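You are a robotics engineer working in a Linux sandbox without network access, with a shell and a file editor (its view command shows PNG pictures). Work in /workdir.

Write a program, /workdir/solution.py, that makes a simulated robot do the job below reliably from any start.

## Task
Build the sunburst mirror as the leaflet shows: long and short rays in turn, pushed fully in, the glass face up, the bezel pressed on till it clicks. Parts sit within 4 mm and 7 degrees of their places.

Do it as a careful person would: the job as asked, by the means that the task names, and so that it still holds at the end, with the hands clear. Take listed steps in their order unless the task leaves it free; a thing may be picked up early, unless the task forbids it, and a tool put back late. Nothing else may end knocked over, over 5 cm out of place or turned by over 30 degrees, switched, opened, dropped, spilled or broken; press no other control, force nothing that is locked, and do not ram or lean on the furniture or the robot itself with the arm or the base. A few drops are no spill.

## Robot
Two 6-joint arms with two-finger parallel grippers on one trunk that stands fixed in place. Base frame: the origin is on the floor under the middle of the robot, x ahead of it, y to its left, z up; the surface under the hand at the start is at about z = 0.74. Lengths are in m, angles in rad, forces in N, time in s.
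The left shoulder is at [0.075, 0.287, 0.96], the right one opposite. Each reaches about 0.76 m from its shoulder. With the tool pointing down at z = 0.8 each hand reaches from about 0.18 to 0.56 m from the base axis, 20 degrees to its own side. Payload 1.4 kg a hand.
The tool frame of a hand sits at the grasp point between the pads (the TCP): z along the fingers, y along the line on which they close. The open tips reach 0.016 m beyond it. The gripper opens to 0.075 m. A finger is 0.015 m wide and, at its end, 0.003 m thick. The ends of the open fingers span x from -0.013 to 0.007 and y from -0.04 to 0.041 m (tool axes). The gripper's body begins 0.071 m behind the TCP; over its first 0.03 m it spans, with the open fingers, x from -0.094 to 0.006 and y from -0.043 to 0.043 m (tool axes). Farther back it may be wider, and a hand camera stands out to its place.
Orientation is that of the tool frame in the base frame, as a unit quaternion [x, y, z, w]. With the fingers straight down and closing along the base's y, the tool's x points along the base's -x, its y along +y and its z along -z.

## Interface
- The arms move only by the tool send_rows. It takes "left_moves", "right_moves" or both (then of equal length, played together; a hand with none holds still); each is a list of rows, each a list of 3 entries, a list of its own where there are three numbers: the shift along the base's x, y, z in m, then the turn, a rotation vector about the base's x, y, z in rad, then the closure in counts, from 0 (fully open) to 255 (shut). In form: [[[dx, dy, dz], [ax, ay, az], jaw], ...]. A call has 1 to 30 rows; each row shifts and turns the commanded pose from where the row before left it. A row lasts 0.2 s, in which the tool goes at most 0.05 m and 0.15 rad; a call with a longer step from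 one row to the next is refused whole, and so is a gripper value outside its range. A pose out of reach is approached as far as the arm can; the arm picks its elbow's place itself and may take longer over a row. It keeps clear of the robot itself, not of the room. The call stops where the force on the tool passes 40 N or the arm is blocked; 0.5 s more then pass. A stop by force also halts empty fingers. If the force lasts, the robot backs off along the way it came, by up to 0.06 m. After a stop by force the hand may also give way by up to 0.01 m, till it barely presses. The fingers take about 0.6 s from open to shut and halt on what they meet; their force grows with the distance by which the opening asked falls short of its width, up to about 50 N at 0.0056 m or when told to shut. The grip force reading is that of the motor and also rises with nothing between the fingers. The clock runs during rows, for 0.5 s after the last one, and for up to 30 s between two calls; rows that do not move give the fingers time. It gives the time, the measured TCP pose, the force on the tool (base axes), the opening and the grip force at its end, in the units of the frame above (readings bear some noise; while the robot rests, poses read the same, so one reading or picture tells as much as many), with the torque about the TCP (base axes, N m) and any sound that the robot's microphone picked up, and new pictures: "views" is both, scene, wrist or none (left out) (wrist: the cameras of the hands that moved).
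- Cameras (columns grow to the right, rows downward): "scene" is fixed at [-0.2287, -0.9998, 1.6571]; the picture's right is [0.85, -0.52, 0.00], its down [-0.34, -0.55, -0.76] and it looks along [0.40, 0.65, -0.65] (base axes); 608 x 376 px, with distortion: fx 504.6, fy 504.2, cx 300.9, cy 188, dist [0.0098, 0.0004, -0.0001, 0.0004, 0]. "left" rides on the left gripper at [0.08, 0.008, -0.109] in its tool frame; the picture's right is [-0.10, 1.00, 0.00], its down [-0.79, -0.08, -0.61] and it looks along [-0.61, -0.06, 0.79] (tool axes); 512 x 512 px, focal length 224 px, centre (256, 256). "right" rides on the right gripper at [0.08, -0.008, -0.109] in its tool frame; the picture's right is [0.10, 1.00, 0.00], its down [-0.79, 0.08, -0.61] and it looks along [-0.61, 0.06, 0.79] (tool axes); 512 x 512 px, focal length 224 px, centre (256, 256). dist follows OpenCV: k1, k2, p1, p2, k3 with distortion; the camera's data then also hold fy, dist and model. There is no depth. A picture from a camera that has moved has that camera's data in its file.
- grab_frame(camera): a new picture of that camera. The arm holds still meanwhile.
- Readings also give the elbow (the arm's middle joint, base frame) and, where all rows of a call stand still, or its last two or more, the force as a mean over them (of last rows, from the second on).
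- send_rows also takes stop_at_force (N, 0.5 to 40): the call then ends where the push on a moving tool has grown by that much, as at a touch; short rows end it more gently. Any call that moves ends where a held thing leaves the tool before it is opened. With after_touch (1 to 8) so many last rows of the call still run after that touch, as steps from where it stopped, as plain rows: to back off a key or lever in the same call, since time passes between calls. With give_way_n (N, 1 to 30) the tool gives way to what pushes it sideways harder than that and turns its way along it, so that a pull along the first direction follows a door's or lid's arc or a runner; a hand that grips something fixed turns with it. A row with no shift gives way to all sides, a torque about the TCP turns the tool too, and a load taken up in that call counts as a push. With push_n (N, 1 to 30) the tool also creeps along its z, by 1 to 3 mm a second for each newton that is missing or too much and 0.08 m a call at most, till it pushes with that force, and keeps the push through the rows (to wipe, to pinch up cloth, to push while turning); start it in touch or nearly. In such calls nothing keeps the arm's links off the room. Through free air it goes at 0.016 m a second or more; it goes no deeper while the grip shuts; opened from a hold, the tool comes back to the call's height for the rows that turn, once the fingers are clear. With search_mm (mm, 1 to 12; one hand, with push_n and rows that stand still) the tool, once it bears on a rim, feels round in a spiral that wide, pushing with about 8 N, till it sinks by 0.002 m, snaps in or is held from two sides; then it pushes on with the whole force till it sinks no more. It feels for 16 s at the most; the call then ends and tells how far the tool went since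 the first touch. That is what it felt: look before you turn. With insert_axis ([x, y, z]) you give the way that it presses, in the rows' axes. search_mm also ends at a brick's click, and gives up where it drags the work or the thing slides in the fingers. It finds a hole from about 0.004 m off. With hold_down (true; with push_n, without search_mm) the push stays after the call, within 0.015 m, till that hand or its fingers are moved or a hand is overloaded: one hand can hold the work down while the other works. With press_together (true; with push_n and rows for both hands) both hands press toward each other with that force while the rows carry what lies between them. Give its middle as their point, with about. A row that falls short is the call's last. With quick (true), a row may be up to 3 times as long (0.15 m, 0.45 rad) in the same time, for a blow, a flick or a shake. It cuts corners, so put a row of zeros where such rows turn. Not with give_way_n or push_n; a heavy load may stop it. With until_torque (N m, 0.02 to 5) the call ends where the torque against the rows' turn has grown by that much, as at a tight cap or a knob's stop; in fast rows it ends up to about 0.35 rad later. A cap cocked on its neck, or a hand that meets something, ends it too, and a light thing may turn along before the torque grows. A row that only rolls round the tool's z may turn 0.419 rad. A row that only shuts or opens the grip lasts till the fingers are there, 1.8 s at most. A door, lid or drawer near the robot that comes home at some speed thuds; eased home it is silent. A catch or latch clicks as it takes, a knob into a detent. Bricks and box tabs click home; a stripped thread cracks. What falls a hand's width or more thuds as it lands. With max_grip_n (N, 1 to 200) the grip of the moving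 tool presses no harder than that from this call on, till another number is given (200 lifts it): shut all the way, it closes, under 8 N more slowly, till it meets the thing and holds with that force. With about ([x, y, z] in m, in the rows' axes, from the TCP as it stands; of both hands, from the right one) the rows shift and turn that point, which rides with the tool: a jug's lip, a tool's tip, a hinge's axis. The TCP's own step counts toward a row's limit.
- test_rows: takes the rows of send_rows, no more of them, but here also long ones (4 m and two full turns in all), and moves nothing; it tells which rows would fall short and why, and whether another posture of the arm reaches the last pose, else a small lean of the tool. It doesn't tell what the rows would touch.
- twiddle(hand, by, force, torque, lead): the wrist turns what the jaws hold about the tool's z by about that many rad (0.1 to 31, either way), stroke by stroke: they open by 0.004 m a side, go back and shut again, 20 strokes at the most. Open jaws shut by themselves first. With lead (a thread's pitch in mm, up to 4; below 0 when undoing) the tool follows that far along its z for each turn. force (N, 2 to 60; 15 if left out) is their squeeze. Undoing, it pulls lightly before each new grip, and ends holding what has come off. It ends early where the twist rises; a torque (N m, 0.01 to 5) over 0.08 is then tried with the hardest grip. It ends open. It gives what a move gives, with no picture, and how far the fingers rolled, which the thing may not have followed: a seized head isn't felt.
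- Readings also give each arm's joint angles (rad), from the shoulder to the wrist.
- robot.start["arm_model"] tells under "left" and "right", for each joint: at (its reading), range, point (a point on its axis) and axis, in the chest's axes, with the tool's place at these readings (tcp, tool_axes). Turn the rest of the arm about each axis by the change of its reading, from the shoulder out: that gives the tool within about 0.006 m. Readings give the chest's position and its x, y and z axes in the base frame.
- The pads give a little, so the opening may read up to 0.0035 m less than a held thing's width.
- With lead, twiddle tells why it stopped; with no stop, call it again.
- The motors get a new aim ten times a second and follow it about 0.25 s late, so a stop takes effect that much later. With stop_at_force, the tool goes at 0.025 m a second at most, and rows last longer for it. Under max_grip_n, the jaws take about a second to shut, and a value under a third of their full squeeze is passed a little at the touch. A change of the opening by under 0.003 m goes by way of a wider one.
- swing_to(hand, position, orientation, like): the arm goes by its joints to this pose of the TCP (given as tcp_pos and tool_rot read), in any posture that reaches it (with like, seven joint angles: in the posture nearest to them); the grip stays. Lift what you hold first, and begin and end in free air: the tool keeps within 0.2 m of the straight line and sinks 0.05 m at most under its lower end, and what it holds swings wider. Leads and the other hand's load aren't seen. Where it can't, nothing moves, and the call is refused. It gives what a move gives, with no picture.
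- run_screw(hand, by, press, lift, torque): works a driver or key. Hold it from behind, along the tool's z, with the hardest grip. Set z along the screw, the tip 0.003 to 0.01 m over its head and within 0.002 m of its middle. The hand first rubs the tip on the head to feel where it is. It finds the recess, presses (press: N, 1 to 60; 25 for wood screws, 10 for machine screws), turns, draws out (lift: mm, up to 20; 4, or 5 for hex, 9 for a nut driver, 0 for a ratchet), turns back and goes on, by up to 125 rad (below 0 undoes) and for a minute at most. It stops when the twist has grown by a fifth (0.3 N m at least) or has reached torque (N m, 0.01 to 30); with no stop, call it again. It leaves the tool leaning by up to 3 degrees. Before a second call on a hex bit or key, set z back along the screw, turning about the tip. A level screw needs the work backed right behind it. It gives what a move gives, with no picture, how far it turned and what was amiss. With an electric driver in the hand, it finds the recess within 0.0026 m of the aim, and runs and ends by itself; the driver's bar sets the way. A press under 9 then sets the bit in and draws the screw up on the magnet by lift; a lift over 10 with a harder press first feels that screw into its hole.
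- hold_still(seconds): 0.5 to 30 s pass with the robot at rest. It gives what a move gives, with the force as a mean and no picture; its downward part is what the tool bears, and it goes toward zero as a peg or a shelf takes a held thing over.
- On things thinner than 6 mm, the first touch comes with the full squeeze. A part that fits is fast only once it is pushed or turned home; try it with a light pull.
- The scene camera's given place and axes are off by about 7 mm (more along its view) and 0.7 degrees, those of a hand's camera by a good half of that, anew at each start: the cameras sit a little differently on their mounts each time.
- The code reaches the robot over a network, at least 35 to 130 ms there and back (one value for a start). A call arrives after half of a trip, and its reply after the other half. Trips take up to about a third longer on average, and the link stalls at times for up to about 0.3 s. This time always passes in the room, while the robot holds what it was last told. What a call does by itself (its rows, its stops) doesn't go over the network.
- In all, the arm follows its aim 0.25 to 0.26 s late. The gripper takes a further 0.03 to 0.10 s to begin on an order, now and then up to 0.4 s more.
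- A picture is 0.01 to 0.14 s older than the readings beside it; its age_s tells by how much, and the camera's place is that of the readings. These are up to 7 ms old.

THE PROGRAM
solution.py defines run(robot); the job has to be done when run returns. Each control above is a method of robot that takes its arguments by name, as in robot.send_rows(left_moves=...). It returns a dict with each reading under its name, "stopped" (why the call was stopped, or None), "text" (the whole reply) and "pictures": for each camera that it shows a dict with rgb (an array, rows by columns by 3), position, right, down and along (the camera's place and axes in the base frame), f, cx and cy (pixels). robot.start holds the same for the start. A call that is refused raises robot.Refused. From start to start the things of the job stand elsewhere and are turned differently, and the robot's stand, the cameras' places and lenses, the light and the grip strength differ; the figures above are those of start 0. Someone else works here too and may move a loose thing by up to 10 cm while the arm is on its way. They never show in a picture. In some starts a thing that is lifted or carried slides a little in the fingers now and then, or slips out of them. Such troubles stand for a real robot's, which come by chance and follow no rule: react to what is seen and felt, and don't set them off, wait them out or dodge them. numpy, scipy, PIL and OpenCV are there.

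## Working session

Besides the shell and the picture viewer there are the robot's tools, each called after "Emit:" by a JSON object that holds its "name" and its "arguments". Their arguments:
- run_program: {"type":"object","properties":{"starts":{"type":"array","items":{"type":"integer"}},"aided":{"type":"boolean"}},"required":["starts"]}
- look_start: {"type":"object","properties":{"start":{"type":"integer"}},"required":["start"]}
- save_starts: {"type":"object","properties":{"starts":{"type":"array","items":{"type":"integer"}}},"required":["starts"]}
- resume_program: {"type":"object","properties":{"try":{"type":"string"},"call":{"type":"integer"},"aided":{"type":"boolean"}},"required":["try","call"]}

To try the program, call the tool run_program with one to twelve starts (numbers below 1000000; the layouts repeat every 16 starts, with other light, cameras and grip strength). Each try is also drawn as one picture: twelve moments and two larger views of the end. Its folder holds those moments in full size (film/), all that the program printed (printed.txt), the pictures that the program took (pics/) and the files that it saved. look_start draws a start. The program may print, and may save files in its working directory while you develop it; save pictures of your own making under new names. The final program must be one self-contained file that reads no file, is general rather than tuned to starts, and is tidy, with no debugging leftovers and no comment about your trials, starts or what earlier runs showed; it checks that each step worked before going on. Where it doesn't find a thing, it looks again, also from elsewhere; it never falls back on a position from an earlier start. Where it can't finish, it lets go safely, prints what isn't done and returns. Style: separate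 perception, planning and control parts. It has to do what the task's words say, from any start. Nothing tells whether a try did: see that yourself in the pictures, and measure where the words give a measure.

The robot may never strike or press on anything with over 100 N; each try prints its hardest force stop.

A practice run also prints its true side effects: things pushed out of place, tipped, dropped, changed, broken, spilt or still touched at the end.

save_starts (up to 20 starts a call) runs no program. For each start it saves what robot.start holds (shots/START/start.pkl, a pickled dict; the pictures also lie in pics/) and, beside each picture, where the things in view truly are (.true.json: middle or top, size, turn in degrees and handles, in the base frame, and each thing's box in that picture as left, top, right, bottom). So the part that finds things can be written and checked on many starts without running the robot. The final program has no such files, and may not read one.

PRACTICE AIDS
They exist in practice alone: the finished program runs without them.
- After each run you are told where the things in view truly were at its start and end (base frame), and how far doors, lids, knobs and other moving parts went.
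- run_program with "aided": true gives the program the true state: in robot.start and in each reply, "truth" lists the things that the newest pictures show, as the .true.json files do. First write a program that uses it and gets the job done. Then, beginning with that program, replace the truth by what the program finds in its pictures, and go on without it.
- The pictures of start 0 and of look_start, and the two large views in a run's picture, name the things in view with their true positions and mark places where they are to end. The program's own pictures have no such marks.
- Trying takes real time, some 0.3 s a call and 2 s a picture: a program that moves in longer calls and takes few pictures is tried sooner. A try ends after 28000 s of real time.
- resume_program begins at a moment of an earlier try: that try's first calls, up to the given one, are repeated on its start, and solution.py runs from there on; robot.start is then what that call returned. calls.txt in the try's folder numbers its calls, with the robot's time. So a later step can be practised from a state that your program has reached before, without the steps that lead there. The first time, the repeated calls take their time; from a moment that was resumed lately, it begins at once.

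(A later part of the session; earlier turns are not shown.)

Emit:
{"name": "run_program", "arguments": {"starts": [64,66,67,68,70,73,74,75,76,77,78,79], "aided": true}}

```text
start 64: the program ran to its end; ended at 1541 s after 726 calls; force stops 0; side effects: none; picture: runs/036_start64/film.png
truly, at the start (base frame, m): mirror hub middle [0.374, 0.16, 0.752], turned -14.0 degrees; long gold ray middle [0.571, 0.092, 0.746], turned -98.0 degrees; short teal ray middle [0.444, 0.03, 0.746], turned 65.0 degrees; long gold ray middle [0.544, -0.121, 0.746], turned -114.0 degrees; short teal ray middle [0.46, -0.28, 0.746], turned -21.0 degrees; long gold ray middle [0.358, -0.133, 0.746], turned -138.0 degrees; short teal ray middle [0.471, -0.086, 0.746], turned 113.0 degrees; long gold ray middle [0.347, 0.318, 0.746], turned -159.0 degrees; short teal ray middle [0.334, -0.025, 0.746], turned 10.0 degrees; long gold ray middle [0.515, 0.107, 0.746], turned 71.0 degrees; short teal ray middle [0.299, -0.299, 0.746], turned 12.0 degrees; long gold ray middle [0.517, 0.325, 0.746], turned 172.0 degrees; short teal ray middle [0.461, -0.394, 0.746], turned -38.0 degrees; round mirror middle [0.427, 0.41, 0.747], turned -8.0 degrees; gold bezel middle [0.331, -0.506, 0.752], turned -23.0 degrees; stopper pack middle [0.335, 0.51, 0.75], turned -95.0 degrees
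truly, at the end (base frame, m): mirror hub middle [0.377, 0.005, 0.752], turned 149.0 degrees; long gold ray middle [0.298, 0.054, 0.75], turned 148.0 degrees; short teal ray middle [0.457, 0.003, 0.75], turned -3.0 degrees; long gold ray middle [0.458, 0.051, 0.75], turned 30.0 degrees; short teal ray middle [0.338, 0.075, 0.75], turned 120.0 degrees; long gold ray middle [0.379, 0.098, 0.75], turned 89.0 degrees; short teal ray middle [0.335, -0.063, 0.75], turned -122.0 degrees; long gold ray middle [0.295, -0.038, 0.75], turned -153.0 degrees; short teal ray middle [0.297, 0.007, 0.75], turned 180.0 degrees; long gold ray middle [0.376, -0.089, 0.75], turned -91.0 degrees; short teal ray middle [0.417, 0.073, 0.75], turned 60.0 degrees; long gold ray middle [0.456, -0.043, 0.75], turned -31.0 degrees; short teal ray middle [0.416, -0.063, 0.75], turned -60.0 degrees; round mirror middle [0.377, 0.005, 0.769], turned -63.0 degrees; gold bezel middle [0.377, 0.005, 0.775], turned 40.0 degrees; oak table top middle [0.4, -0.65, 0.796], turned -90.0 degrees
truly, parts that move: brown mailer right inner wall turns from 90 (shut) to 0 (open) degrees: -0 at the start, -0 to -0 on the way, -0 at the end; brown mailer right outer wall turns from 90 (shut) to 0 (open) degrees: -0 at the start, -0 to -0 on the way, -0 at the end
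The sunburst mirror is built.
real [1270.  277.] calls 726 failures 4

start 66: the program ran to its end; ended at 1358 s after 654 calls; force stops 0; side effects: none; picture: runs/036_start66/film.png
truly, at the start (base frame, m): mirror hub middle [0.44, 0.08, 0.752], turned -90.0 degrees; long gold ray middle [0.37, 0.499, 0.746], turned -107.0 degrees; short teal ray middle [0.309, -0.199, 0.746], turned -107.0 degrees; long gold ray middle [0.291, 0.082, 0.746], turned -93.0 degrees; short teal ray middle [0.486, -0.064, 0.746], turned -39.0 degrees; long gold ray middle [0.423, 0.196, 0.746], turned 175.0 degrees; short teal ray middle [0.337, -0.108, 0.746], turned -80.0 degrees; long gold ray middle [0.489, 0.422, 0.746], turned -114.0 degrees; short teal ray middle [0.551, -0.171, 0.746], turned 146.0 degrees; long gold ray middle [0.5, 0.311, 0.746], turned 5.0 degrees; short teal ray middle [0.534, 0.116, 0.746], turned -92.0 degrees; long gold ray middle [0.557, -0.076, 0.746], turned -76.0 degrees; short teal ray middle [0.442, -0.206, 0.746], turned -129.0 degrees; round mirror middle [0.354, 0.303, 0.747], turned 21.0 degrees; gold bezel middle [0.606, -0.332, 0.752], turned -33.0 degrees; oak table top middle [0.4, -0.55, 0.796], turned -90.0 degrees
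truly, at the end (base frame, m): mirror hub middle [0.371, 0.0, 0.752], turned -147.0 degrees; long gold ray middle [0.375, -0.093, 0.75], turned -87.0 degrees; short teal ray middle [0.413, -0.066, 0.75], turned -58.0 degrees; long gold ray middle [0.366, 0.095, 0.75], turned 93.0 degrees; short teal ray middle [0.291, -0.004, 0.75], turned -177.0 degrees; long gold ray middle [0.45, 0.05, 0.75], turned 32.0 degrees; short teal ray middle [0.45, 0.004, 0.75], turned 2.0 degrees; long gold ray middle [0.292, -0.051, 0.75], turned -147.0 degrees; short teal ray middle [0.328, 0.067, 0.75], turned 123.0 degrees; long gold ray middle [0.287, 0.043, 0.75], turned 153.0 degrees; short teal ray middle [0.406, 0.07, 0.75], turned 64.0 degrees; long gold ray middle [0.453, -0.043, 0.75], turned -28.0 degrees; short teal ray middle [0.334, -0.07, 0.75], turned -118.0 degrees; round mirror middle [0.371, -0.001, 0.769], turned -34.0 degrees; gold bezel middle [0.371, 0.0, 0.775], turned -85.0 degrees; oak table top middle [0.4, -0.55, 0.796], turned -90.0 degrees
truly, parts that move: brown mailer right inner wall turns from 90 (shut) to 0 (open) degrees: -0 at the start, -0 to -0 on the way, -0 at the end
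The sunburst mirror is built.
real [1078.  224.] calls 654 failures 0

start 67: the program ran to its end; ended at 1550 s after 730 calls; force stops 0; side effects: none; picture: runs/036_start67/film.png
truly, at the start (base frame, m): mirror hub middle [0.312, -0.063, 0.752], turned -25.0 degrees; long gold ray middle [0.266, 0.198, 0.746], turned -25.0 degrees; short teal ray middle [0.248, -0.241, 0.746], turned 68.0 degrees; long gold ray middle [0.404, 0.114, 0.746], turned -5.0 degrees; short teal ray middle [0.373, -0.344, 0.746], turned -7.0 degrees; long gold ray middle [0.42, 0.27, 0.746], turned 85.0 degrees; short teal ray middle [0.49, -0.111, 0.746], turned -26.0 degrees; long gold ray middle [0.491, 0.178, 0.746], turned -8.0 degrees; short teal ray middle [0.587, -0.268, 0.746], turned 56.0 degrees; long gold ray middle [0.371, 0.461, 0.746], turned 107.0 degrees; short teal ray middle [0.474, -0.367, 0.746], turned -38.0 degrees; long gold ray middle [0.285, 0.107, 0.746], turned -156.0 degrees; short teal ray middle [0.37, 0.166, 0.746], turned -176.0 degrees; round mirror middle [0.449, 0.041, 0.747], turned -71.0 degrees; gold bezel middle [0.429, -0.242, 0.752], turned -83.0 degrees; oak table top middle [0.35, -0.6, 0.796], turned -90.0 degrees
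truly, at the end (base frame, m): mirror hub middle [0.374, 0.003, 0.752], turned 27.0 degrees; long gold ray middle [0.367, -0.092, 0.75], turned -94.0 degrees; short teal ray middle [0.33, -0.064, 0.75], turned -123.0 degrees; long gold ray middle [0.452, -0.049, 0.75], turned -33.0 degrees; short teal ray middle [0.293, 0.007, 0.75], turned 176.0 degrees; long gold ray middle [0.296, 0.054, 0.75], turned 147.0 degrees; short teal ray middle [0.338, 0.074, 0.75], turned 116.0 degrees; long gold ray middle [0.379, 0.095, 0.75], turned 86.0 degrees; short teal ray middle [0.409, -0.068, 0.75], turned -64.0 degrees; long gold ray middle [0.457, 0.045, 0.75], turned 27.0 degrees; short teal ray middle [0.417, 0.069, 0.75], turned 57.0 degrees; long gold ray middle [0.291, -0.039, 0.75], turned -154.0 degrees; short teal ray middle [0.453, -0.002, 0.75], turned -3.0 degrees; round mirror middle [0.373, 0.002, 0.769], turned -100.0 degrees; gold bezel middle [0.374, 0.003, 0.775], turned -49.0 degrees; stopper pack middle [0.285, 0.56, 0.75], turned -95.0 degrees
The sunburst mirror is built.
real [1212.  267.] calls 730 failures 5

start 68: the program ran to its end; ended at 1213 s after 600 calls; force stops 0; side effects: none; picture: runs/036_start68/film.png
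truly, at the start (base frame, m): mirror hub middle [0.475, 0.134, 0.752], turned -1.0 degrees; long gold ray middle [0.378, 0.235, 0.746], turned 93.0 degrees; short teal ray middle [0.459, -0.001, 0.746], turned -27.0 degrees; long gold ray middle [0.469, 0.469, 0.746], turned -37.0 degrees; short teal ray middle [0.585, -0.223, 0.746], turned 90.0 degrees; long gold ray middle [0.317, 0.301, 0.746], turned -84.0 degrees; short teal ray middle [0.532, -0.154, 0.746], turned 129.0 degrees; long gold ray middle [0.337, 0.051, 0.746], turned -26.0 degrees; short teal ray middle [0.562, -0.01, 0.746], turned 69.0 degrees; long gold ray middle [0.518, 0.316, 0.746], turned 100.0 degrees; short teal ray middle [0.309, -0.045, 0.746], turned -79.0 degrees; long gold ray middle [0.572, 0.293, 0.746], turned 105.0 degrees; short teal ray middle [0.322, -0.39, 0.746], turned -20.0 degrees; round mirror middle [0.348, 0.459, 0.747], turned 129.0 degrees; gold bezel middle [0.393, -0.266, 0.752], turned 102.0 degrees; oak table top middle [0.4, -0.6, 0.796], turned -90.0 degrees
truly, at the end (base frame, m): mirror hub middle [0.376, 0.006, 0.752], turned 27.0 degrees; long gold ray middle [0.381, 0.099, 0.75], turned 87.0 degrees; short teal ray middle [0.297, 0.009, 0.75], turned 177.0 degrees; long gold ray middle [0.459, 0.049, 0.75], turned 28.0 degrees; short teal ray middle [0.412, -0.064, 0.75], turned -63.0 degrees; long gold ray middle [0.293, -0.038, 0.75], turned -152.0 degrees; short teal ray middle [0.34, 0.076, 0.75], turned 118.0 degrees; long gold ray middle [0.297, 0.056, 0.75], turned 148.0 degrees; short teal ray middle [0.333, -0.061, 0.75], turned -123.0 degrees; long gold ray middle [0.372, -0.088, 0.75], turned -92.0 degrees; short teal ray middle [0.455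, 0.002, 0.75], turned -2.0 degrees; long gold ray middle [0.455, -0.045, 0.75], turned -33.0 degrees; short teal ray middle [0.419, 0.072, 0.75], turned 56.0 degrees; round mirror middle [0.376, 0.005, 0.769], turned 133.0 degrees; gold bezel middle [0.376, 0.006, 0.775], turned 128.0 degrees; oak table top middle [0.4, -0.6, 0.796], turned -90.0 degrees
The sunburst mirror is built.
real [958. 225.] calls 600 failures 0

start 70: the program ran to its end; ended at 1456 s after 700 calls; force stops 0; side effects: none; picture: runs/036_start70/film.png
truly, at the start (base frame, m): mirror hub middle [0.317, 0.079, 0.752], turned -179.0 degrees; long gold ray middle [0.33, 0.374, 0.746], turned 47.0 degrees; short teal ray middle [0.232, -0.157, 0.746], turned -97.0 degrees; long gold ray middle [0.446, 0.141, 0.746], turned 87.0 degrees; short teal ray middle [0.409, 0.028, 0.746], turned 86.0 degrees; long gold ray middle [0.266, 0.218, 0.746], turned 9.0 degrees; short teal ray middle [0.255, -0.06, 0.746], turned 13.0 degrees; long gold ray middle [0.436, 0.283, 0.746], turned -122.0 degrees; short teal ray middle [0.453, -0.061, 0.746], turned 50.0 degrees; long gold ray middle [0.396, 0.499, 0.746], turned 130.0 degrees; short teal ray middle [0.312, -0.13, 0.746], turned -27.0 degrees; long gold ray middle [0.508, 0.044, 0.746], turned 66.0 degrees; short teal ray middle [0.594, -0.209, 0.746], turned 76.0 degrees; round mirror middle [0.45, 0.382, 0.747], turned 165.0 degrees; gold bezel middle [0.436, -0.213, 0.752], turned -106.0 degrees; oak table top middle [0.35, -0.55, 0.796], turned -90.0 degrees
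truly, at the end (base frame, m): mirror hub middle [0.367, 0.003, 0.752], turned 28.0 degrees; long gold ray middle [0.288, 0.053, 0.75], turned 147.0 degrees; short teal ray middle [0.326, -0.064, 0.75], turned -122.0 degrees; long gold ray middle [0.364, -0.091, 0.75], turned -92.0 degrees; short teal ray middle [0.287, 0.006, 0.75], turned 177.0 degrees; long gold ray middle [0.447, -0.046, 0.75], turned -31.0 degrees; short teal ray middle [0.445, 0.001, 0.75], turned -2.0 degrees; long gold ray middle [0.368, 0.096, 0.75], turned 90.0 degrees; short teal ray middle [0.408, 0.07, 0.75], turned 57.0 degrees; long gold ray middle [0.284, -0.041, 0.75], turned -153.0 degrees; short teal ray middle [0.329, 0.074, 0.75], turned 117.0 degrees; long gold ray middle [0.448, 0.047, 0.75], turned 28.0 degrees; short teal ray middle [0.404, -0.066, 0.75], turned -62.0 degrees; round mirror middle [0.366, 0.003, 0.769], turned 109.0 degrees; gold bezel middle [0.367, 0.003, 0.775], turned -74.0 degrees; oak table top middle [0.35, -0.55, 0.796], turned -90.0 degrees
The sunburst mirror is built.
real [1139.  261.] calls 700 failures 3

start 73: the program ran to its end; ended at 270 s after 162 calls; force stops 0; side effects: none; picture: runs/036_start73/film.png
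truly, at the start (base frame, m): mirror hub middle [0.397, -0.019, 0.752], turned 14.0 degrees; long gold ray middle [0.276, 0.002, 0.746], turned 98.0 degrees; short teal ray middle [0.376, -0.425, 0.746], turned -76.0 degrees; long gold ray middle [0.193, -0.026, 0.746], turned -76.0 degrees; short teal ray middle [0.24, -0.15, 0.746], turned 143.0 degrees; long gold ray middle [0.199, 0.335, 0.746], turned 27.0 degrees; short teal ray middle [0.28, -0.28, 0.746], turned -79.0 degrees; long gold ray middle [0.432, 0.451, 0.746], turned 33.0 degrees; short teal ray middle [0.397, -0.191, 0.746], turned -27.0 degrees; long gold ray middle [0.26, 0.145, 0.746], turned -5.0 degrees; short teal ray middle [0.546, -0.328, 0.746], turned 144.0 degrees; long gold ray middle [0.422, 0.204, 0.746], turned 124.0 degrees; short teal ray middle [0.333, -0.244, 0.746], turned -82.0 degrees; round mirror middle [0.333, 0.261, 0.747], turned -172.0 degrees; gold bezel middle [0.281, -0.436, 0.752], turned -118.0 degrees; leaflet middle [0.559, -0.005, 0.887], turned -92.0 degrees
truly, at the end (base frame, m): mirror hub middle [0.397, -0.019, 0.752], turned 14.0 degrees; long gold ray middle [0.276, 0.002, 0.746], turned 98.0 degrees; short teal ray middle [0.376, -0.425, 0.746], turned -76.0 degrees; long gold ray middle [0.182, -0.026, 0.746], turned -70.0 degrees; short teal ray middle [0.24, -0.15, 0.746], turned 143.0 degrees; long gold ray middle [0.199, 0.335, 0.746], turned 27.0 degrees; short teal ray middle [0.28, -0.28, 0.746], turned -79.0 degrees; long gold ray middle [0.432, 0.451, 0.746], turned 33.0 degrees; short teal ray middle [0.418, -0.225, 0.746], turned -27.0 degrees; long gold ray middle [0.302, 0.196, 0.746], turned -5.0 degrees; short teal ray middle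 [0.546, -0.328, 0.746], turned 144.0 degrees; short teal ray middle [0.333, -0.244, 0.746], turned -82.0 degrees; round mirror middle [0.333, 0.261, 0.747], turned -172.0 degrees; gold bezel middle [0.281, -0.436, 0.752], turned -118.0 degrees; stopper pack middle [0.235, 0.51, 0.75], turned -95.0 degrees; oak table top middle [0.3, -0.65, 0.796], turned -90.0 degrees
Stopped: no arm can move the long ray.
Not done: fitting 12 of the rays; checking that the rays are fully in; laying the mirror in; pressing the bezel on.
real [147.  83.] calls 162 failures 49

start 74: the program ran to its end; ended at 894 s after 451 calls; force stops 0; side effects: none; picture: runs/036_start74/film.png
truly, at the start (base frame, m): mirror hub middle [0.426, 0.065, 0.752], turned 14.0 degrees; long gold ray middle [0.423, 0.208, 0.746], turned -96.0 degrees; short teal ray middle [0.508, -0.265, 0.746], turned 127.0 degrees; long gold ray middle [0.341, 0.33, 0.746], turned -109.0 degrees; short teal ray middle [0.575, 0.043, 0.746], turned 84.0 degrees; long gold ray middle [0.548, 0.354, 0.746], turned -114.0 degrees; short teal ray middle [0.391, -0.059, 0.746], turned 138.0 degrees; long gold ray middle [0.566, 0.184, 0.746], turned -174.0 degrees; short teal ray middle [0.402, -0.165, 0.746], turned 9.0 degrees; long gold ray middle [0.476, 0.259, 0.746], turned 108.0 degrees; short teal ray middle [0.59, -0.24, 0.746], turned 85.0 degrees; long gold ray middle [0.568, 0.471, 0.746], turned 164.0 degrees; short teal ray middle [0.543, -0.12, 0.746], turned -46.0 degrees; round mirror middle [0.418, 0.444, 0.747], turned 118.0 degrees; gold bezel middle [0.346, -0.268, 0.752], turned 93.0 degrees; oak table top middle [0.45, -0.55, 0.796], turned -90.0 degrees
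truly, at the end (base frame, m): mirror hub middle [0.412, 0.003, 0.752], turned 148.0 degrees; long gold ray middle [0.329, -0.041, 0.75], turned -152.0 degrees; short teal ray middle [0.508, -0.265, 0.746], turned 127.0 degrees; long gold ray middle [0.491, -0.046, 0.75], turned -31.0 degrees; short teal ray middle [0.333, 0.006, 0.75], turned 177.0 degrees; long gold ray middle [0.415, 0.097, 0.75], turned 88.0 degrees; short teal ray middle [0.438, -0.298, 0.77], turned 48.0 degrees; long gold ray middle [0.494, 0.047, 0.75], turned 29.0 degrees; short teal ray middle [0.454, 0.07, 0.75], turned 58.0 degrees; long gold ray middle [0.409, -0.091, 0.75], turned -91.0 degrees; short teal ray middle [0.59, -0.24, 0.746], turned 85.0 degrees; long gold ray middle [0.333, 0.053, 0.75], turned 147.0 degrees; short teal ray middle [0.49, 0.001, 0.75], turned -1.0 degrees; round mirror middle [0.418, 0.444, 0.747], turned 118.0 degrees; gold bezel middle [0.426, -0.3, 0.752], turned 95.0 degrees; oak table top middle [0.45, -0.55, 0.796], turned -90.0 degrees
Stopped: an arm cannot reach [0.441, -0.297, 0.836].
Not done: fitting 3 of the rays; checking that the rays are fully in; laying the mirror in; pressing the bezel on.
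real [680. 167.] calls 451 failures 7

start 75: the program ran to its end; ended at 1441 s after 720 calls; force stops 0; side effects: vt top was pushed out of place; picture: runs/036_start75/film.png
truly, at the start (base frame, m): mirror hub middle [0.39, -0.02, 0.752], turned -90.0 degrees; long gold ray middle [0.437, 0.288, 0.746], turned -176.0 degrees; short teal ray middle [0.505, -0.172, 0.746], turned 83.0 degrees; long gold ray middle [0.266, 0.07, 0.746], turned -48.0 degrees; short teal ray middle [0.408, -0.136, 0.746], turned -29.0 degrees; long gold ray middle [0.439, 0.405, 0.746], turned 67.0 degrees; short teal ray middle [0.407, -0.26, 0.746], turned -170.0 degrees; long gold ray middle [0.421, 0.074, 0.746], turned 6.0 degrees; short teal ray middle [0.354, -0.193, 0.746], turned -178.0 degrees; long gold ray middle [0.459, 0.16, 0.746], turned -23.0 degrees; short teal ray middle [0.242, -0.456, 0.746], turned 154.0 degrees; long gold ray middle [0.531, 0.31, 0.746], turned 78.0 degrees; short teal ray middle [0.26, -0.221, 0.746], turned -66.0 degrees; round mirror middle [0.322, 0.369, 0.747], turned 120.0 degrees; gold bezel middle [0.454, -0.407, 0.752], turned 146.0 degrees; stopper pack middle [0.285, 0.51, 0.75], turned -95.0 degrees
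truly, at the end (base frame, m): mirror hub middle [0.351, -0.004, 0.752], turned 28.0 degrees; long gold ray middle [0.434, 0.04, 0.75], turned 28.0 degrees; short teal ray middle [0.31, -0.07, 0.75], turned -122.0 degrees; long gold ray middle [0.347, -0.098, 0.75], turned -93.0 degrees; short teal ray middle [0.394, 0.063, 0.75], turned 58.0 degrees; long gold ray middle [0.273, 0.046, 0.75], turned 148.0 degrees; short teal ray middle [0.315, 0.066, 0.75], turned 118.0 degrees; long gold ray middle [0.268, -0.047, 0.75], turned -153.0 degrees; short teal ray middle [0.431, -0.007, 0.75], turned -3.0 degrees; long gold ray middle [0.43, -0.054, 0.75], turned -33.0 degrees; short teal ray middle [0.388, -0.073, 0.75], turned -62.0 degrees; long gold ray middle [0.355, 0.089, 0.75], turned 88.0 degrees; short teal ray middle [0.273, -0.001, 0.75], turned 178.0 degrees; round mirror middle [0.351, -0.004, 0.769], turned 62.0 degrees; gold bezel middle [0.351, -0.004, 0.775], turned 170.0 degrees; stopper pack middle [0.285, 0.51, 0.75], turned -95.0 degrees
truly, parts that move: brown mailer right inner wall turns from 90 (shut) to 0 (open) degrees: -0 at the start, -0 to -0 on the way, -0 at the end; brown mailer right wall top turns from 90 (shut) to 0 (open) degrees: -0 at the start, -0 to -0 on the way, -0 at the end
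The sunburst mirror is built.
real [1182.  272.] calls 720 failures 4

start 76: the program ran to its end; ended at 2179 s after 1041 calls; force stops 0; side effects: none; picture: runs/036_start76/film.png
truly, at the start (base frame, m): mirror hub middle [0.548, 0.107, 0.752], turned 152.0 degrees; long gold ray middle [0.435, 0.271, 0.746], turned 38.0 degrees; short teal ray middle [0.407, 0.071, 0.746], turned 64.0 degrees; long gold ray middle [0.561, 0.234, 0.746], turned 20.0 degrees; short teal ray middle [0.404, -0.299, 0.746], turned 88.0 degrees; long gold ray middle [0.436, 0.411, 0.746], turned -71.0 degrees; short teal ray middle [0.343, 0.091, 0.746], turned 86.0 degrees; long gold ray middle [0.492, 0.564, 0.746], turned 79.0 degrees; short teal ray middle [0.655, -0.201, 0.746], turned 85.0 degrees; long gold ray middle [0.571, 0.362, 0.746], turned 143.0 degrees; short teal ray middle [0.48, -0.099, 0.746], turned -82.0 degrees; long gold ray middle [0.393, 0.554, 0.746], turned 48.0 degrees; short teal ray middle [0.576, -0.029, 0.746], turned -171.0 degrees; round mirror middle [0.565, 0.528, 0.747], turned -150.0 degrees; gold bezel middle [0.506, -0.235, 0.752], turned 0.0 degrees; oak table top middle [0.45, -0.5, 0.796], turned -90.0 degrees
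truly, at the end (base frame, m): mirror hub middle [0.403, 0.0, 0.752], turned 89.0 degrees; long gold ray middle [0.483, -0.048, 0.75], turned -32.0 degrees; short teal ray middle [0.444, 0.068, 0.75], turned 58.0 degrees; long gold ray middle [0.402, -0.093, 0.75], turned -91.0 degrees; short teal ray middle [0.364, 0.069, 0.75], turned 120.0 degrees; long gold ray middle [0.322, -0.045, 0.75], turned -151.0 degrees; short teal ray middle [0.482, -0.002, 0.75], turned -2.0 degrees; long gold ray middle [0.485, 0.044, 0.75], turned 28.0 degrees; short teal ray middle [0.442, -0.069, 0.75], turned -61.0 degrees; long gold ray middle [0.323, 0.047, 0.75], turned 150.0 degrees; short teal ray middle [0.324, 0.001, 0.75], turned -180.0 degrees; long gold ray middle [0.404, 0.093, 0.75], turned 90.0 degrees; short teal ray middle [0.363, -0.068, 0.75], turned -120.0 degrees; round mirror middle [0.565, 0.528, 0.747], turned -150.0 degrees; gold bezel middle [0.506, -0.235, 0.752], turned 0.0 degrees; oak table top middle [0.45, -0.5, 0.796], turned -90.0 degrees
Stopped: no mirror can be found.
Not done: laying the mirror in; pressing the bezel on.
real [1474.  446.] calls 1041 failures 10

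start 77: the program ran to its end; ended at 1836 s after 934 calls; force stops 0; side effects: none; picture: runs/036_start77/film.png
truly, at the start (base frame, m): mirror hub middle [0.518, 0.034, 0.752], turned -177.0 degrees; long gold ray middle [0.577, 0.438, 0.746], turned 34.0 degrees; short teal ray middle [0.433, -0.154, 0.746], turned -90.0 degrees; long gold ray middle [0.477, 0.443, 0.746], turned 87.0 degrees; short teal ray middle [0.336, -0.145, 0.746], turned -97.0 degrees; long gold ray middle [0.576, 0.25, 0.746], turned 134.0 degrees; short teal ray middle [0.357, -0.278, 0.746], turned -174.0 degrees; long gold ray middle [0.347, 0.356, 0.746], turned -160.0 degrees; short teal ray middle [0.56, -0.171, 0.746], turned -118.0 degrees; long gold ray middle [0.503, 0.16, 0.746], turned 158.0 degrees; short teal ray middle [0.429, -0.424, 0.746], turned 158.0 degrees; long gold ray middle [0.352, 0.053, 0.746], turned -37.0 degrees; short teal ray middle [0.399, -0.034, 0.746], turned -133.0 degrees; round mirror middle [0.491, 0.326, 0.747], turned -90.0 degrees; gold bezel middle [0.6, -0.445, 0.752], turned -161.0 degrees; stopper pack middle [0.385, 0.51, 0.75], turned -95.0 degrees
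truly, at the end (base frame, m): mirror hub middle [0.406, 0.005, 0.752], turned -151.0 degrees; long gold ray middle [0.325, 0.054, 0.75], turned 149.0 degrees; short teal ray middle [0.447, 0.073, 0.75], turned 57.0 degrees; long gold ray middle [0.325, -0.041, 0.75], turned -150.0 degrees; short teal ray middle [0.485, 0.004, 0.75], turned 0.0 degrees; long gold ray middle [0.405, -0.088, 0.75], turned -91.0 degrees; short teal ray middle [0.368, 0.074, 0.75], turned 119.0 degrees; long gold ray middle [0.486, -0.042, 0.75], turned -30.0 degrees; short teal ray middle [0.365, -0.062, 0.75], turned -121.0 degrees; long gold ray middle [0.488, 0.051, 0.75], turned 30.0 degrees; short teal ray middle [0.444, -0.064, 0.75], turned -61.0 degrees; long gold ray middle [0.407, 0.099, 0.75], turned 89.0 degrees; short teal ray middle [0.327, 0.006, 0.75], turned -180.0 degrees; round mirror middle [0.406, 0.005, 0.769], turned 158.0 degrees; gold bezel middle [0.406, 0.005, 0.775], turned -120.0 degrees; stopper pack middle [0.385, 0.51, 0.75], turned -95.0 degrees
truly, parts that move: brown mailer right inner wall turns from 90 (shut) to 0 (open) degrees: -0 at the start, -0 to -0 on the way, -0 at the end
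The sunburst mirror is built.
real [1560.  317.] calls 934 failures 6

start 78: the program ran to its end; ended at 1100 s after 523 calls; force stops 0; side effects: none; picture: runs/036_start78/film.png
truly, at the start (base frame, m): mirror hub middle [0.479, -0.146, 0.752], turned 179.0 degrees; long gold ray middle [0.306, 0.248, 0.746], turned -119.0 degrees; short teal ray middle [0.309, -0.348, 0.746], turned -10.0 degrees; long gold ray middle [0.234, 0.325, 0.746], turned -107.0 degrees; short teal ray middle [0.46, -0.28, 0.746], turned 135.0 degrees; long gold ray middle [0.398, 0.479, 0.746], turned -15.0 degrees; short teal ray middle [0.343, -0.196, 0.746], turned 27.0 degrees; long gold ray middle [0.332, 0.029, 0.746], turned 157.0 degrees; short teal ray middle [0.577, -0.31, 0.746], turned 64.0 degrees; long gold ray middle [0.45, 0.025, 0.746], turned -43.0 degrees; short teal ray middle [0.448, -0.417, 0.746], turned 29.0 degrees; long gold ray middle [0.465, 0.129, 0.746], turned 145.0 degrees; short teal ray middle [0.245, -0.436, 0.746], turned -21.0 degrees; round mirror middle [0.371, 0.371, 0.747], turned 127.0 degrees; gold bezel middle [0.337, -0.07, 0.752], turned -99.0 degrees; stopper pack middle [0.285, 0.51, 0.75], turned -95.0 degrees
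truly, at the end (base frame, m): mirror hub middle [0.365, 0.001, 0.752], turned -152.0 degrees; short teal ray middle [0.327, 0.071, 0.75], turned 119.0 degrees; long gold ray middle [0.283, -0.044, 0.75], turned -151.0 degrees; long gold ray middle [0.286, 0.05, 0.75], turned 149.0 degrees; short teal ray middle [0.445, -0.002, 0.75], turned -3.0 degrees; long gold ray middle [0.445, -0.047, 0.75], turned -31.0 degrees; short teal ray middle [0.325, -0.067, 0.75], turned -120.0 degrees; long gold ray middle [0.363, -0.093, 0.75], turned -91.0 degrees; long gold ray middle [0.369, 0.094, 0.75], turned 87.0 degrees; short teal ray middle [0.418, -0.098, 0.746], turned -70.0 degrees; round mirror middle [0.371, 0.371, 0.747], turned 127.0 degrees; gold bezel middle [0.352, -0.278, 0.752], turned -159.0 degrees; leaflet middle [0.63, -0.021, 0.887], turned -89.0 degrees; stopper pack middle [0.285, 0.51, 0.75], turned -95.0 degrees; brown mailer right inner wall middle [0.33, 0.631, 0.741], turned to -0.0 degrees (shut 90.0, open 0.0); brown mailer right wall top middle [0.33, 0.665, 0.741], turned to -0.0 degrees (shut 90.0, open 0.0)
truly, parts that move: brown mailer right front ear turns from 90 (shut) to 0 (open) degrees: -0 at the start, -0 to -0 on the way, -0 at the end; brown mailer right inner wall turns from 90 (shut) to 0 (open) degrees: -0 at the start, -0 to -0 on the way, -0 at the end; brown mailer right wall top turns from 90 (shut) to 0 (open) degrees: -0 at the start, -0 to -0 on the way, -0 at the end
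Stopped: an arm cannot reach [0.434, -0.114, 0.794].
Not done: fitting 1 of the rays; checking that the rays are fully in; laying the mirror in; pressing the bezel on.
real [889. 201.] calls 523 failures 9

start 79: the program ran to its end; ended at 1583 s after 784 calls; force stops 0; side effects: none; picture: runs/036_start79/film.png
truly, at the start (base frame, m): mirror hub middle [0.503, 0.073, 0.752], turned -73.0 degrees; long gold ray middle [0.395, 0.387, 0.746], turned -123.0 degrees; short teal ray middle [0.366, -0.26, 0.746], turned -178.0 degrees; long gold ray middle [0.347, 0.276, 0.746], turned 31.0 degrees; short teal ray middle [0.419, -0.177, 0.746], turned 138.0 degrees; long gold ray middle [0.457, 0.528, 0.746], turned -166.0 degrees; short teal ray middle [0.557, -0.073, 0.746], turned 43.0 degrees; long gold ray middle [0.633, 0.229, 0.746], turned -96.0 degrees; short teal ray middle [0.335, -0.107, 0.746], turned 85.0 degrees; long gold ray middle [0.436, 0.19, 0.746], turned -2.0 degrees; short teal ray middle [0.338, 0.096, 0.746], turned 153.0 degrees; long gold ray middle [0.626, 0.108, 0.746], turned -113.0 degrees; short teal ray middle [0.482, -0.362, 0.746], turned 173.0 degrees; round mirror middle [0.543, 0.422, 0.747], turned 81.0 degrees; gold bezel middle [0.52, -0.211, 0.752], turned -84.0 degrees; leaflet middle [0.733, 0.099, 0.887], turned -90.0 degrees
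truly, at the end (base frame, m): mirror hub middle [0.419, -0.002, 0.752], turned -33.0 degrees; long gold ray middle [0.336, -0.045, 0.75], turned -153.0 degrees; short teal ray middle [0.339, 0.002, 0.75], turned 177.0 degrees; long gold ray middle [0.341, 0.048, 0.75], turned 148.0 degrees; short teal ray middle [0.376, -0.069, 0.75], turned -124.0 degrees; long gold ray middle [0.502, 0.04, 0.75], turned 27.0 degrees; short teal ray middle [0.383, 0.068, 0.75], turned 117.0 degrees; long gold ray middle [0.414, -0.096, 0.75], turned -93.0 degrees; short teal ray middle [0.462, 0.065, 0.75], turned 57.0 degrees; long gold ray middle [0.424, 0.091, 0.75], turned 87.0 degrees; short teal ray middle [0.499, -0.006, 0.75], turned -4.0 degrees; long gold ray middle [0.498, -0.052, 0.75], turned -33.0 degrees; short teal ray middle [0.455, -0.072, 0.75], turned -63.0 degrees; round mirror middle [0.419, -0.002, 0.769], turned -22.0 degrees; gold bezel middle [0.419, -0.002, 0.775], turned -90.0 degrees; oak table top middle [0.45, -0.55, 0.796], turned -90.0 degrees
The sunburst mirror is built.
real [1273.  287.] calls 784 failures 1
```

```bash
cd /workdir; cat > dev/f <<'E'
#!/bin/bash
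for d in /workdir/runs/$1*; do echo "== $(basename $d) enter $(grep -c enter_socket $d/log.txt) miss $(grep -c '= False' $d/log.txt) reseat $(grep -c reseat_ray $d/log.txt) around $(grep -c look_around $d/log.txt)"; grep "FAILURE\|STOPPED\|HEARD\|INJECT" $d/log.txt | sed 's/  */ /g; s/^ //; s/FAILURE \(the \)\?//; s/ as it should be//; s/is not where it was/gone/' | cut -d' ' -f1,3- | cut -c1-70 | head -${2:-9} | paste -sd'|'; done
E
cat > dev/l <<'E'
#!/bin/bash
r=$1; shift
for s in "$@"; do IFS=: read a b c <<<"$s"; echo "== $a"; awk -v b=$b -v c=$c '$1>=b && $1<=c' /workdir/runs/${r}_start$a/log.txt | grep -v "search \|check_lane\| reach \|present_socket\| = [0-9]*$\|recover$" | sed 's/  */ /g; s/^ //' | cut -d' ' -f1,3- | cut -c1-${W:-130}; done
E
chmod +x dev/l; dev/f 036; dev/l 036 73:50:72 74:436:452 78:505:523
```

```text
== 036_start64 enter 12 miss 0 reseat 7 around 0
569 long ray gone w=49.7|582 short ray gone w=50.0|605 short ray gone w=50.0|689 HEARD snap|712 short ray gone w=50.0
== 036_start66 enter 12 miss 0 reseat 0 around 0
638 HEARD snap
== 036_start67 enter 12 miss 0 reseat 8 around 0
574 long ray gone w=50.2|587 short ray gone w=50.2|589 long ray gone w=50.2|591 long ray gone w=50.2|682 HEARD snap|705 short ray gone w=49.8
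== 036_start68 enter 12 miss 0 reseat 0 around 0
587 HEARD snap
== 036_start70 enter 12 miss 0 reseat 3 around 0
130 long ray gone w=50.0|583 short ray gone w=50.0|595 short ray gone w=49.6|684 HEARD snap
== 036_start73 enter 0 miss 0 reseat 0 around 0
63 long ray is not in the fingers w=0.0|67 no arm can move the long ray w=74.6|69 no arm can move the long ray w=74.6|71 no arm can move the long ray w=74.6|73 no arm can move the long ray w=74.6|75 no arm can move the long ray w=74.6|77 no arm can move the long ray w=74.6|79 no arm can move the long ray w=74.6|81 no arm can move the long ray w=74.6
== 036_start74 enter 9 miss 0 reseat 0 around 6
444 short ray gone w=49.9|445 an arm cannot reach [0.441, -0.297, 0.836] w=75.0|446 an arm cannot reach [0.441, -0.297, 0.836] w=75.0|447 an arm cannot reach [0.441, -0.297, 0.836] w=75.0|448 an arm cannot reach [0.441, -0.297, 0.836] w=75.0|449 an arm cannot reach [0.441, -0.297, 0.836] w=75.0|450 an arm cannot reach [0.441, -0.297, 0.836] w=75.0
== 036_start75 enter 12 miss 0 reseat 0 around 1
502 short ray is not in the fingers w=0.0|511 short ray is not in the fingers w=0.0|522 short ray is not in the fingers w=0.0|629 hub gone w=22.4|710 HEARD snap
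== 036_start76 enter 12 miss 0 reseat 0 around 8
335 an arm cannot reach [0.496, 0.603, 0.793] w=16.0|347 an arm cannot reach [0.488, 0.594, 0.839] w=16.4|591 hub is not in the fingers w=0.0|650 mirror gone w=75.1|760 no mirror can be found w=75.1|816 no mirror can be found w=75.1|872 no mirror can be found w=75.1|928 no mirror can be found w=75.1|984 no mirror can be found w=75.1
== 036_start77 enter 20 miss 8 reseat 1 around 0
104 STOPPED stopped in row 5 (left hand): the held thing left the tool|105 left arm stopped: stopped in row 5 (left hand): the held thing lef|115 hub is not in the fingers w=0.0|124 hub is not in the fingers w=0.0|607 hub is not in the fingers w=0.0|618 hub is not in the fingers w=0.0|829 long ray gone w=49.6|920 HEARD snap
== 036_start78 enter 11 miss 0 reseat 0 around 0
523 an arm cannot reach [0.434, -0.114, 0.794] w=28.3|523 an arm cannot reach [0.434, -0.114, 0.794] w=28.3|523 an arm cannot reach [0.434, -0.114, 0.794] w=28.3|523 an arm cannot reach [0.434, -0.114, 0.794] w=28.3|523 an arm cannot reach [0.434, -0.114, 0.794] w=28.3|523 an arm cannot reach [0.434, -0.114, 0.794] w=28.3|523 an arm cannot reach [0.434, -0.114, 0.794] w=28.3|523 an arm cannot reach [0.434, -0.114, 0.794] w=28.3|523 an arm cannot reach [0.434, -0.114, 0.794] w=28.3
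== 036_start79 enter 13 miss 1 reseat 0 around 1
672 hub gone w=20.4|771 HEARD snap
== 73
52 look l z53.2 off(-1.1 -0.0 -0.3) w16.1 n3 hubmove[-2.5 0.0]/0.2 err[-6 5]/0.7 sup0.95 slid[-2.1 0.3 0.1] heldz54.0/T55 tilt1
52 set_down [266 202 746][-4 0 0]
55 park long@[186 -24]/-75
55 take long@[186 -24]/-75 left c7.6 [38 0 -2][ 0 -20 12] ->[287 333]/15
58 look l z54.5 off(-1.3 0.1 0.3) w50.2 n2 hubmove[0.3 1.4]/-0.1 err[-6 6]/0.6
60 trim x1 [1.1 -1.9 0.1] [0.1 0.0 -0.5]
63 FAILURE the long ray is not in the fingers as it should be w=0.0
63 let_go
67 look l z104.2 off(-1.2 0.1 0.2) w74.6 n3 hubmove[-0.4 -2.0]/-0.3 err[-7 4]/0.3
67 park long@[174 -25]/-69
67 take long@[174 -25]/-69 none
67 FAILURE no arm can move the long ray w=74.6
67 let_go
69 look l z107.4 off(-1.2 0.1 0.0) w74.6 n3 hubmove[-0.5 0.6]/-0.1 err[-7 5]/0.2
69 park long@[173 -24]/-69
69 take long@[173 -24]/-69 none
69 FAILURE no arm can move the long ray w=74.6
69 let_go
71 look l z107.1 off(-1.8 0.1 0.0) w74.6 n3 hubmove[-0.1 -0.7]/-0.0 err[-7 4]/0.2
71 park long@[173 -24]/-69
71 take long@[173 -24]/-69 none
71 FAILURE no arm can move the long ray w=74.6
71 let_go
== 74
436 trim x0 [-0.4 -0.3 1.0] [-0.1 -0.2 0.0]
442 look r z55.3 off(-1.7 -0.2 -0.2) w75.0 n0 PARTS16 hubmove[0.2 -1.1]/0.0 err[-2 -3]/-0.3
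442 take short@[434 -302]/47 right c104.4 [25 0 -3][ 0 0 24] ->[455 -86]/-62
444 look r z63.0 off(4.6 0.1 -0.0) w49.9 n2 PARTS16
444 FAILURE the short ray is not where it was w=49.9
444 let_go
445 look r z62.8 off(4.4 0.1 -0.1) w75.0 n2 PARTS15
445 look_around
445 let_go
446 look r z62.7 off(4.3 0.1 -0.1) w75.0 n2 PARTS15
446 look_around
446 let_go
447 look r z62.8 off(4.3 0.1 -0.1) w75.0 n2 PARTS15
447 look_around
447 let_go
448 look r z62.8 off(4.4 0.1 -0.1) w75.0 n2 PARTS15
448 look_around
448 let_go
449 look r z62.7 off(4.3 0.1 -0.1) w75.0 n2 PARTS15
449 look_around
449 let_go
450 look r z62.7 off(4.3 0.1 -0.1) w75.0 n2 PARTS15
450 look_around
450 let_go
450 rest
== 78
505 trim x0 [-0.1 0.3 2.0] [0.1 -0.1 0.0]
511 look r z55.3 off(-4.6 -0.1 0.1) w74.9 n0 hubmove[-0.8 0.4]/0.0 err[-10 -1]/0.7
511 take short@[237 -439]/-21 right c4.4 [25 0 -2][ 0 -20 12] ->[402 -85]/-61
513 look r z61.2 off(1.5 0.0 -0.0) w49.9 n1
515 trim x1 [-0.7 -0.9 -1.0] [0.1 -0.0 -0.3]
517 carry_over [402 -85 746][-61 0 0]
520 look r z55.4 off(-2.7 -0.3 -0.3) w16.3 n1 hubmove[0.7 -0.5]/-0.7 err[-9 -1]/-0.0 sup0.83 slid[-2.8 0.6 -0.3] end[7.7 3.7 40.0]
520 lay_in_lane short@[410 -93]/-61 9
520 set_down [401 -86 746][-62 0 0]
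523 grip_level short@[408 -100]/-62
523 let_go
523 let_go
523 let_go
523 let_go
523 let_go
523 let_go
523 let_go
523 rest
```

```bash
cd /workdir; dev/l 036 75:492:534 76:645:652 | grep -v "let_go\|trim"; grep "park\|take" runs/036_start74/log.txt | head -12 | cut -c1-110; grep -h -B3 "FAILURE.*ray is not where" runs/036_start6[47]/log.txt runs/036_start70/log.txt | grep take | cut -c1-100
```

```text
== 75
497 look r z56.7 off(-1.4 0.0 -0.0) w75.1 n0 hubmove[0.5 -0.6]/-0.2 err[8 -0]/0.3
497 take short@[252 -463]/155 right c5.8 [25 0 -1][180 -30 12] ->[406 -89]/-62
499 look r z54.2 off(-0.1 -0.0 -0.0) w50.0 n1
502 FAILURE the short ray is not in the fingers as it should be w=0.0
506 look r z99.7 off(-0.3 0.0 -0.0) w75.1 n1
506 fit_ray short
506 take short@[239 -474]/156 right c10.7 [18 0 -1][180 -30 12] ->[406 -89]/-62
508 look r z52.1 off(-0.4 0.0 -0.0) w50.0 n1
511 FAILURE the short ray is not in the fingers as it should be w=0.0
515 look r z100.3 off(-0.9 0.1 -0.0) w75.1 n1
515 fit_ray short
515 take short@[216 -512]/138 right c28.5 [25 0 -1][180 -30 12] ->[406 -89]/-62
517 look r z55.4 off(-0.5 0.0 -0.0) w50.0 n1
522 FAILURE the short ray is not in the fingers as it should be w=0.0
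526 look r z97.3 off(-0.6 0.0 -0.0) w75.1 n1
526 fit_ray short
526 take short@[200 -530]/144 right c43.2 [25 0 -2][180 -20 24] ->[406 -89]/-62
528 look r z56.5 off(0.1 0.0 -0.0) w50.0 n1
534 carry_over [406 -89 746][-62 0 0]
== 76
645 look l z95.6 off(-3.8 -0.3 -0.2) w75.1 n1 hubmove[3.6 1.7]/-0.2 err[2 3]/0.2
648 look l z82.1 off(-4.1 -0.0 0.0) w75.1 n0 hubmove[-2.4 -1.3]/-0.5 err[-1 1]/-0.2
648 = [-0.2 -0.4 0.3 -0.1 -0.6 0.1 0.0 -0.2 1.0 0.4 -0.3 -0.3]
648 fit_mirror
648 stack mirror [0.006]
648 take mirror@[569 536]/0 left c7.9 [0 0 6][ 45 0 -35] ->[402 1]/-86
650 look l z65.5 off(0.5 0.1 -0.1) w75.1 n0
650 FAILURE the mirror is not where it was w=75.1
652 look l z109.3 off(1.7 0.1 -0.2) w75.1 n0 PARTS14
652 look_around
  31    75   park short@[401 -167]/10
  31    75    take short@[401 -167]/10 right c0.2 [18 0 -4][0 0 0] ->[383 -192]/-35
  42    96   park long@[421 207]/-96
  42    96    take long@[421 207]/-96 left c0.2 [18 0 -4][0 0 0] ->[367 203]/-6
  55   126   park short@[574 42]/84
  55   126    take short@[574 42]/84 left c3.4 [18 0 -3][  0 -20   0] ->[381 262]/-6
  68   153   park short@[541 -120]/-47
  68   153    take short@[541 -120]/-47 right c1.1 [18 0 -3][  0   0 -24] ->[480 -200]/-2
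  81   179   park short@[389 -57]/137
  81   179    take short@[389 -57]/137 right c1.2 [18 0 -4][0 0 0] ->[425 -311]/47
  93   206     take hub@[425 63]/14 left c0.0 [0 0 19][0 0 0] ->[410 0]/2
 104   227   take long@[394 201]/-7 left c0.1 [18 0 -4][0 0 0] ->[457 83]/62
 566  1162    take long@[367 101]/87 left c0.5 [25 0 -4][180   0   0] ->[365 71]/88
 579  1196    take short@[285 10]/177 right c0.9 [25 0 -4][180   0  12] ->[301 9]/178
 603  1258    take short@[284 2]/-179 right c1.7 [25 0 -4][180   0  12] ->[300 3]/179
 710  1493   take short@[284 3]/-179 right c6.2 [18 0 -4][180   0   0] ->[300 3]/179
 571  1178    take long@[365 95]/88 left c0.5 [25 0 -4][180   0   0] ->[364 64]/87
 584  1212    take short@[284 5]/177 right c0.8 [25 0 -4][180   0  12] ->[300 4]/178
 587  1221    take long@[280 -42]/-154 right c0.8 [25 0 -4][180   0  12] ->[307 -28]/-152
 589  1224    take long@[360 -94]/-93 right c0.5 [25 0 -4][180   0   0] ->[361 -63]/-92
 703  1476   take short@[283 7]/177 right c6.1 [18 0 -3][180 -10   0] ->[300 6]/176
 128   281   take long@[355 220]/67 left c0.2 [18 0 -4][0 0 0] ->[405 85]/62
 581  1194    take short@[283 8]/177 left c1.2 [25 0 -4][180   0  12] ->[298 7]/178
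 593  1226    take short@[282 5]/177 right c1.8 [25 0 -4][180   0  12] ->[299 4]/178
```

```bash
cd /workdir; dev/l 036 74:81:93 | grep look; cd dev; python3 rl.py 036_start74 4 0.75 0,0,512,350 90 444 036_start75:499 506 629 036_start76:650 650m 652 036_start64:569 582 036_start67:589 036_start70:130 036_start79:672 036_start73:58 036_start78:513 036_start75:528
```

```text
84 look r z54.9 off(-1.8 -0.0 -0.2) w49.9 n3 hubmove[1.7 -1.9]/-1.0 err[-1 -2]/-0.1
90 look r z56.1 off(2.7 -0.3 -0.1) w16.0 n2 PARTS16 sup0.85 slid[-0.1 -0.7 -0.0] heldz60.2/T55 tilt1
```

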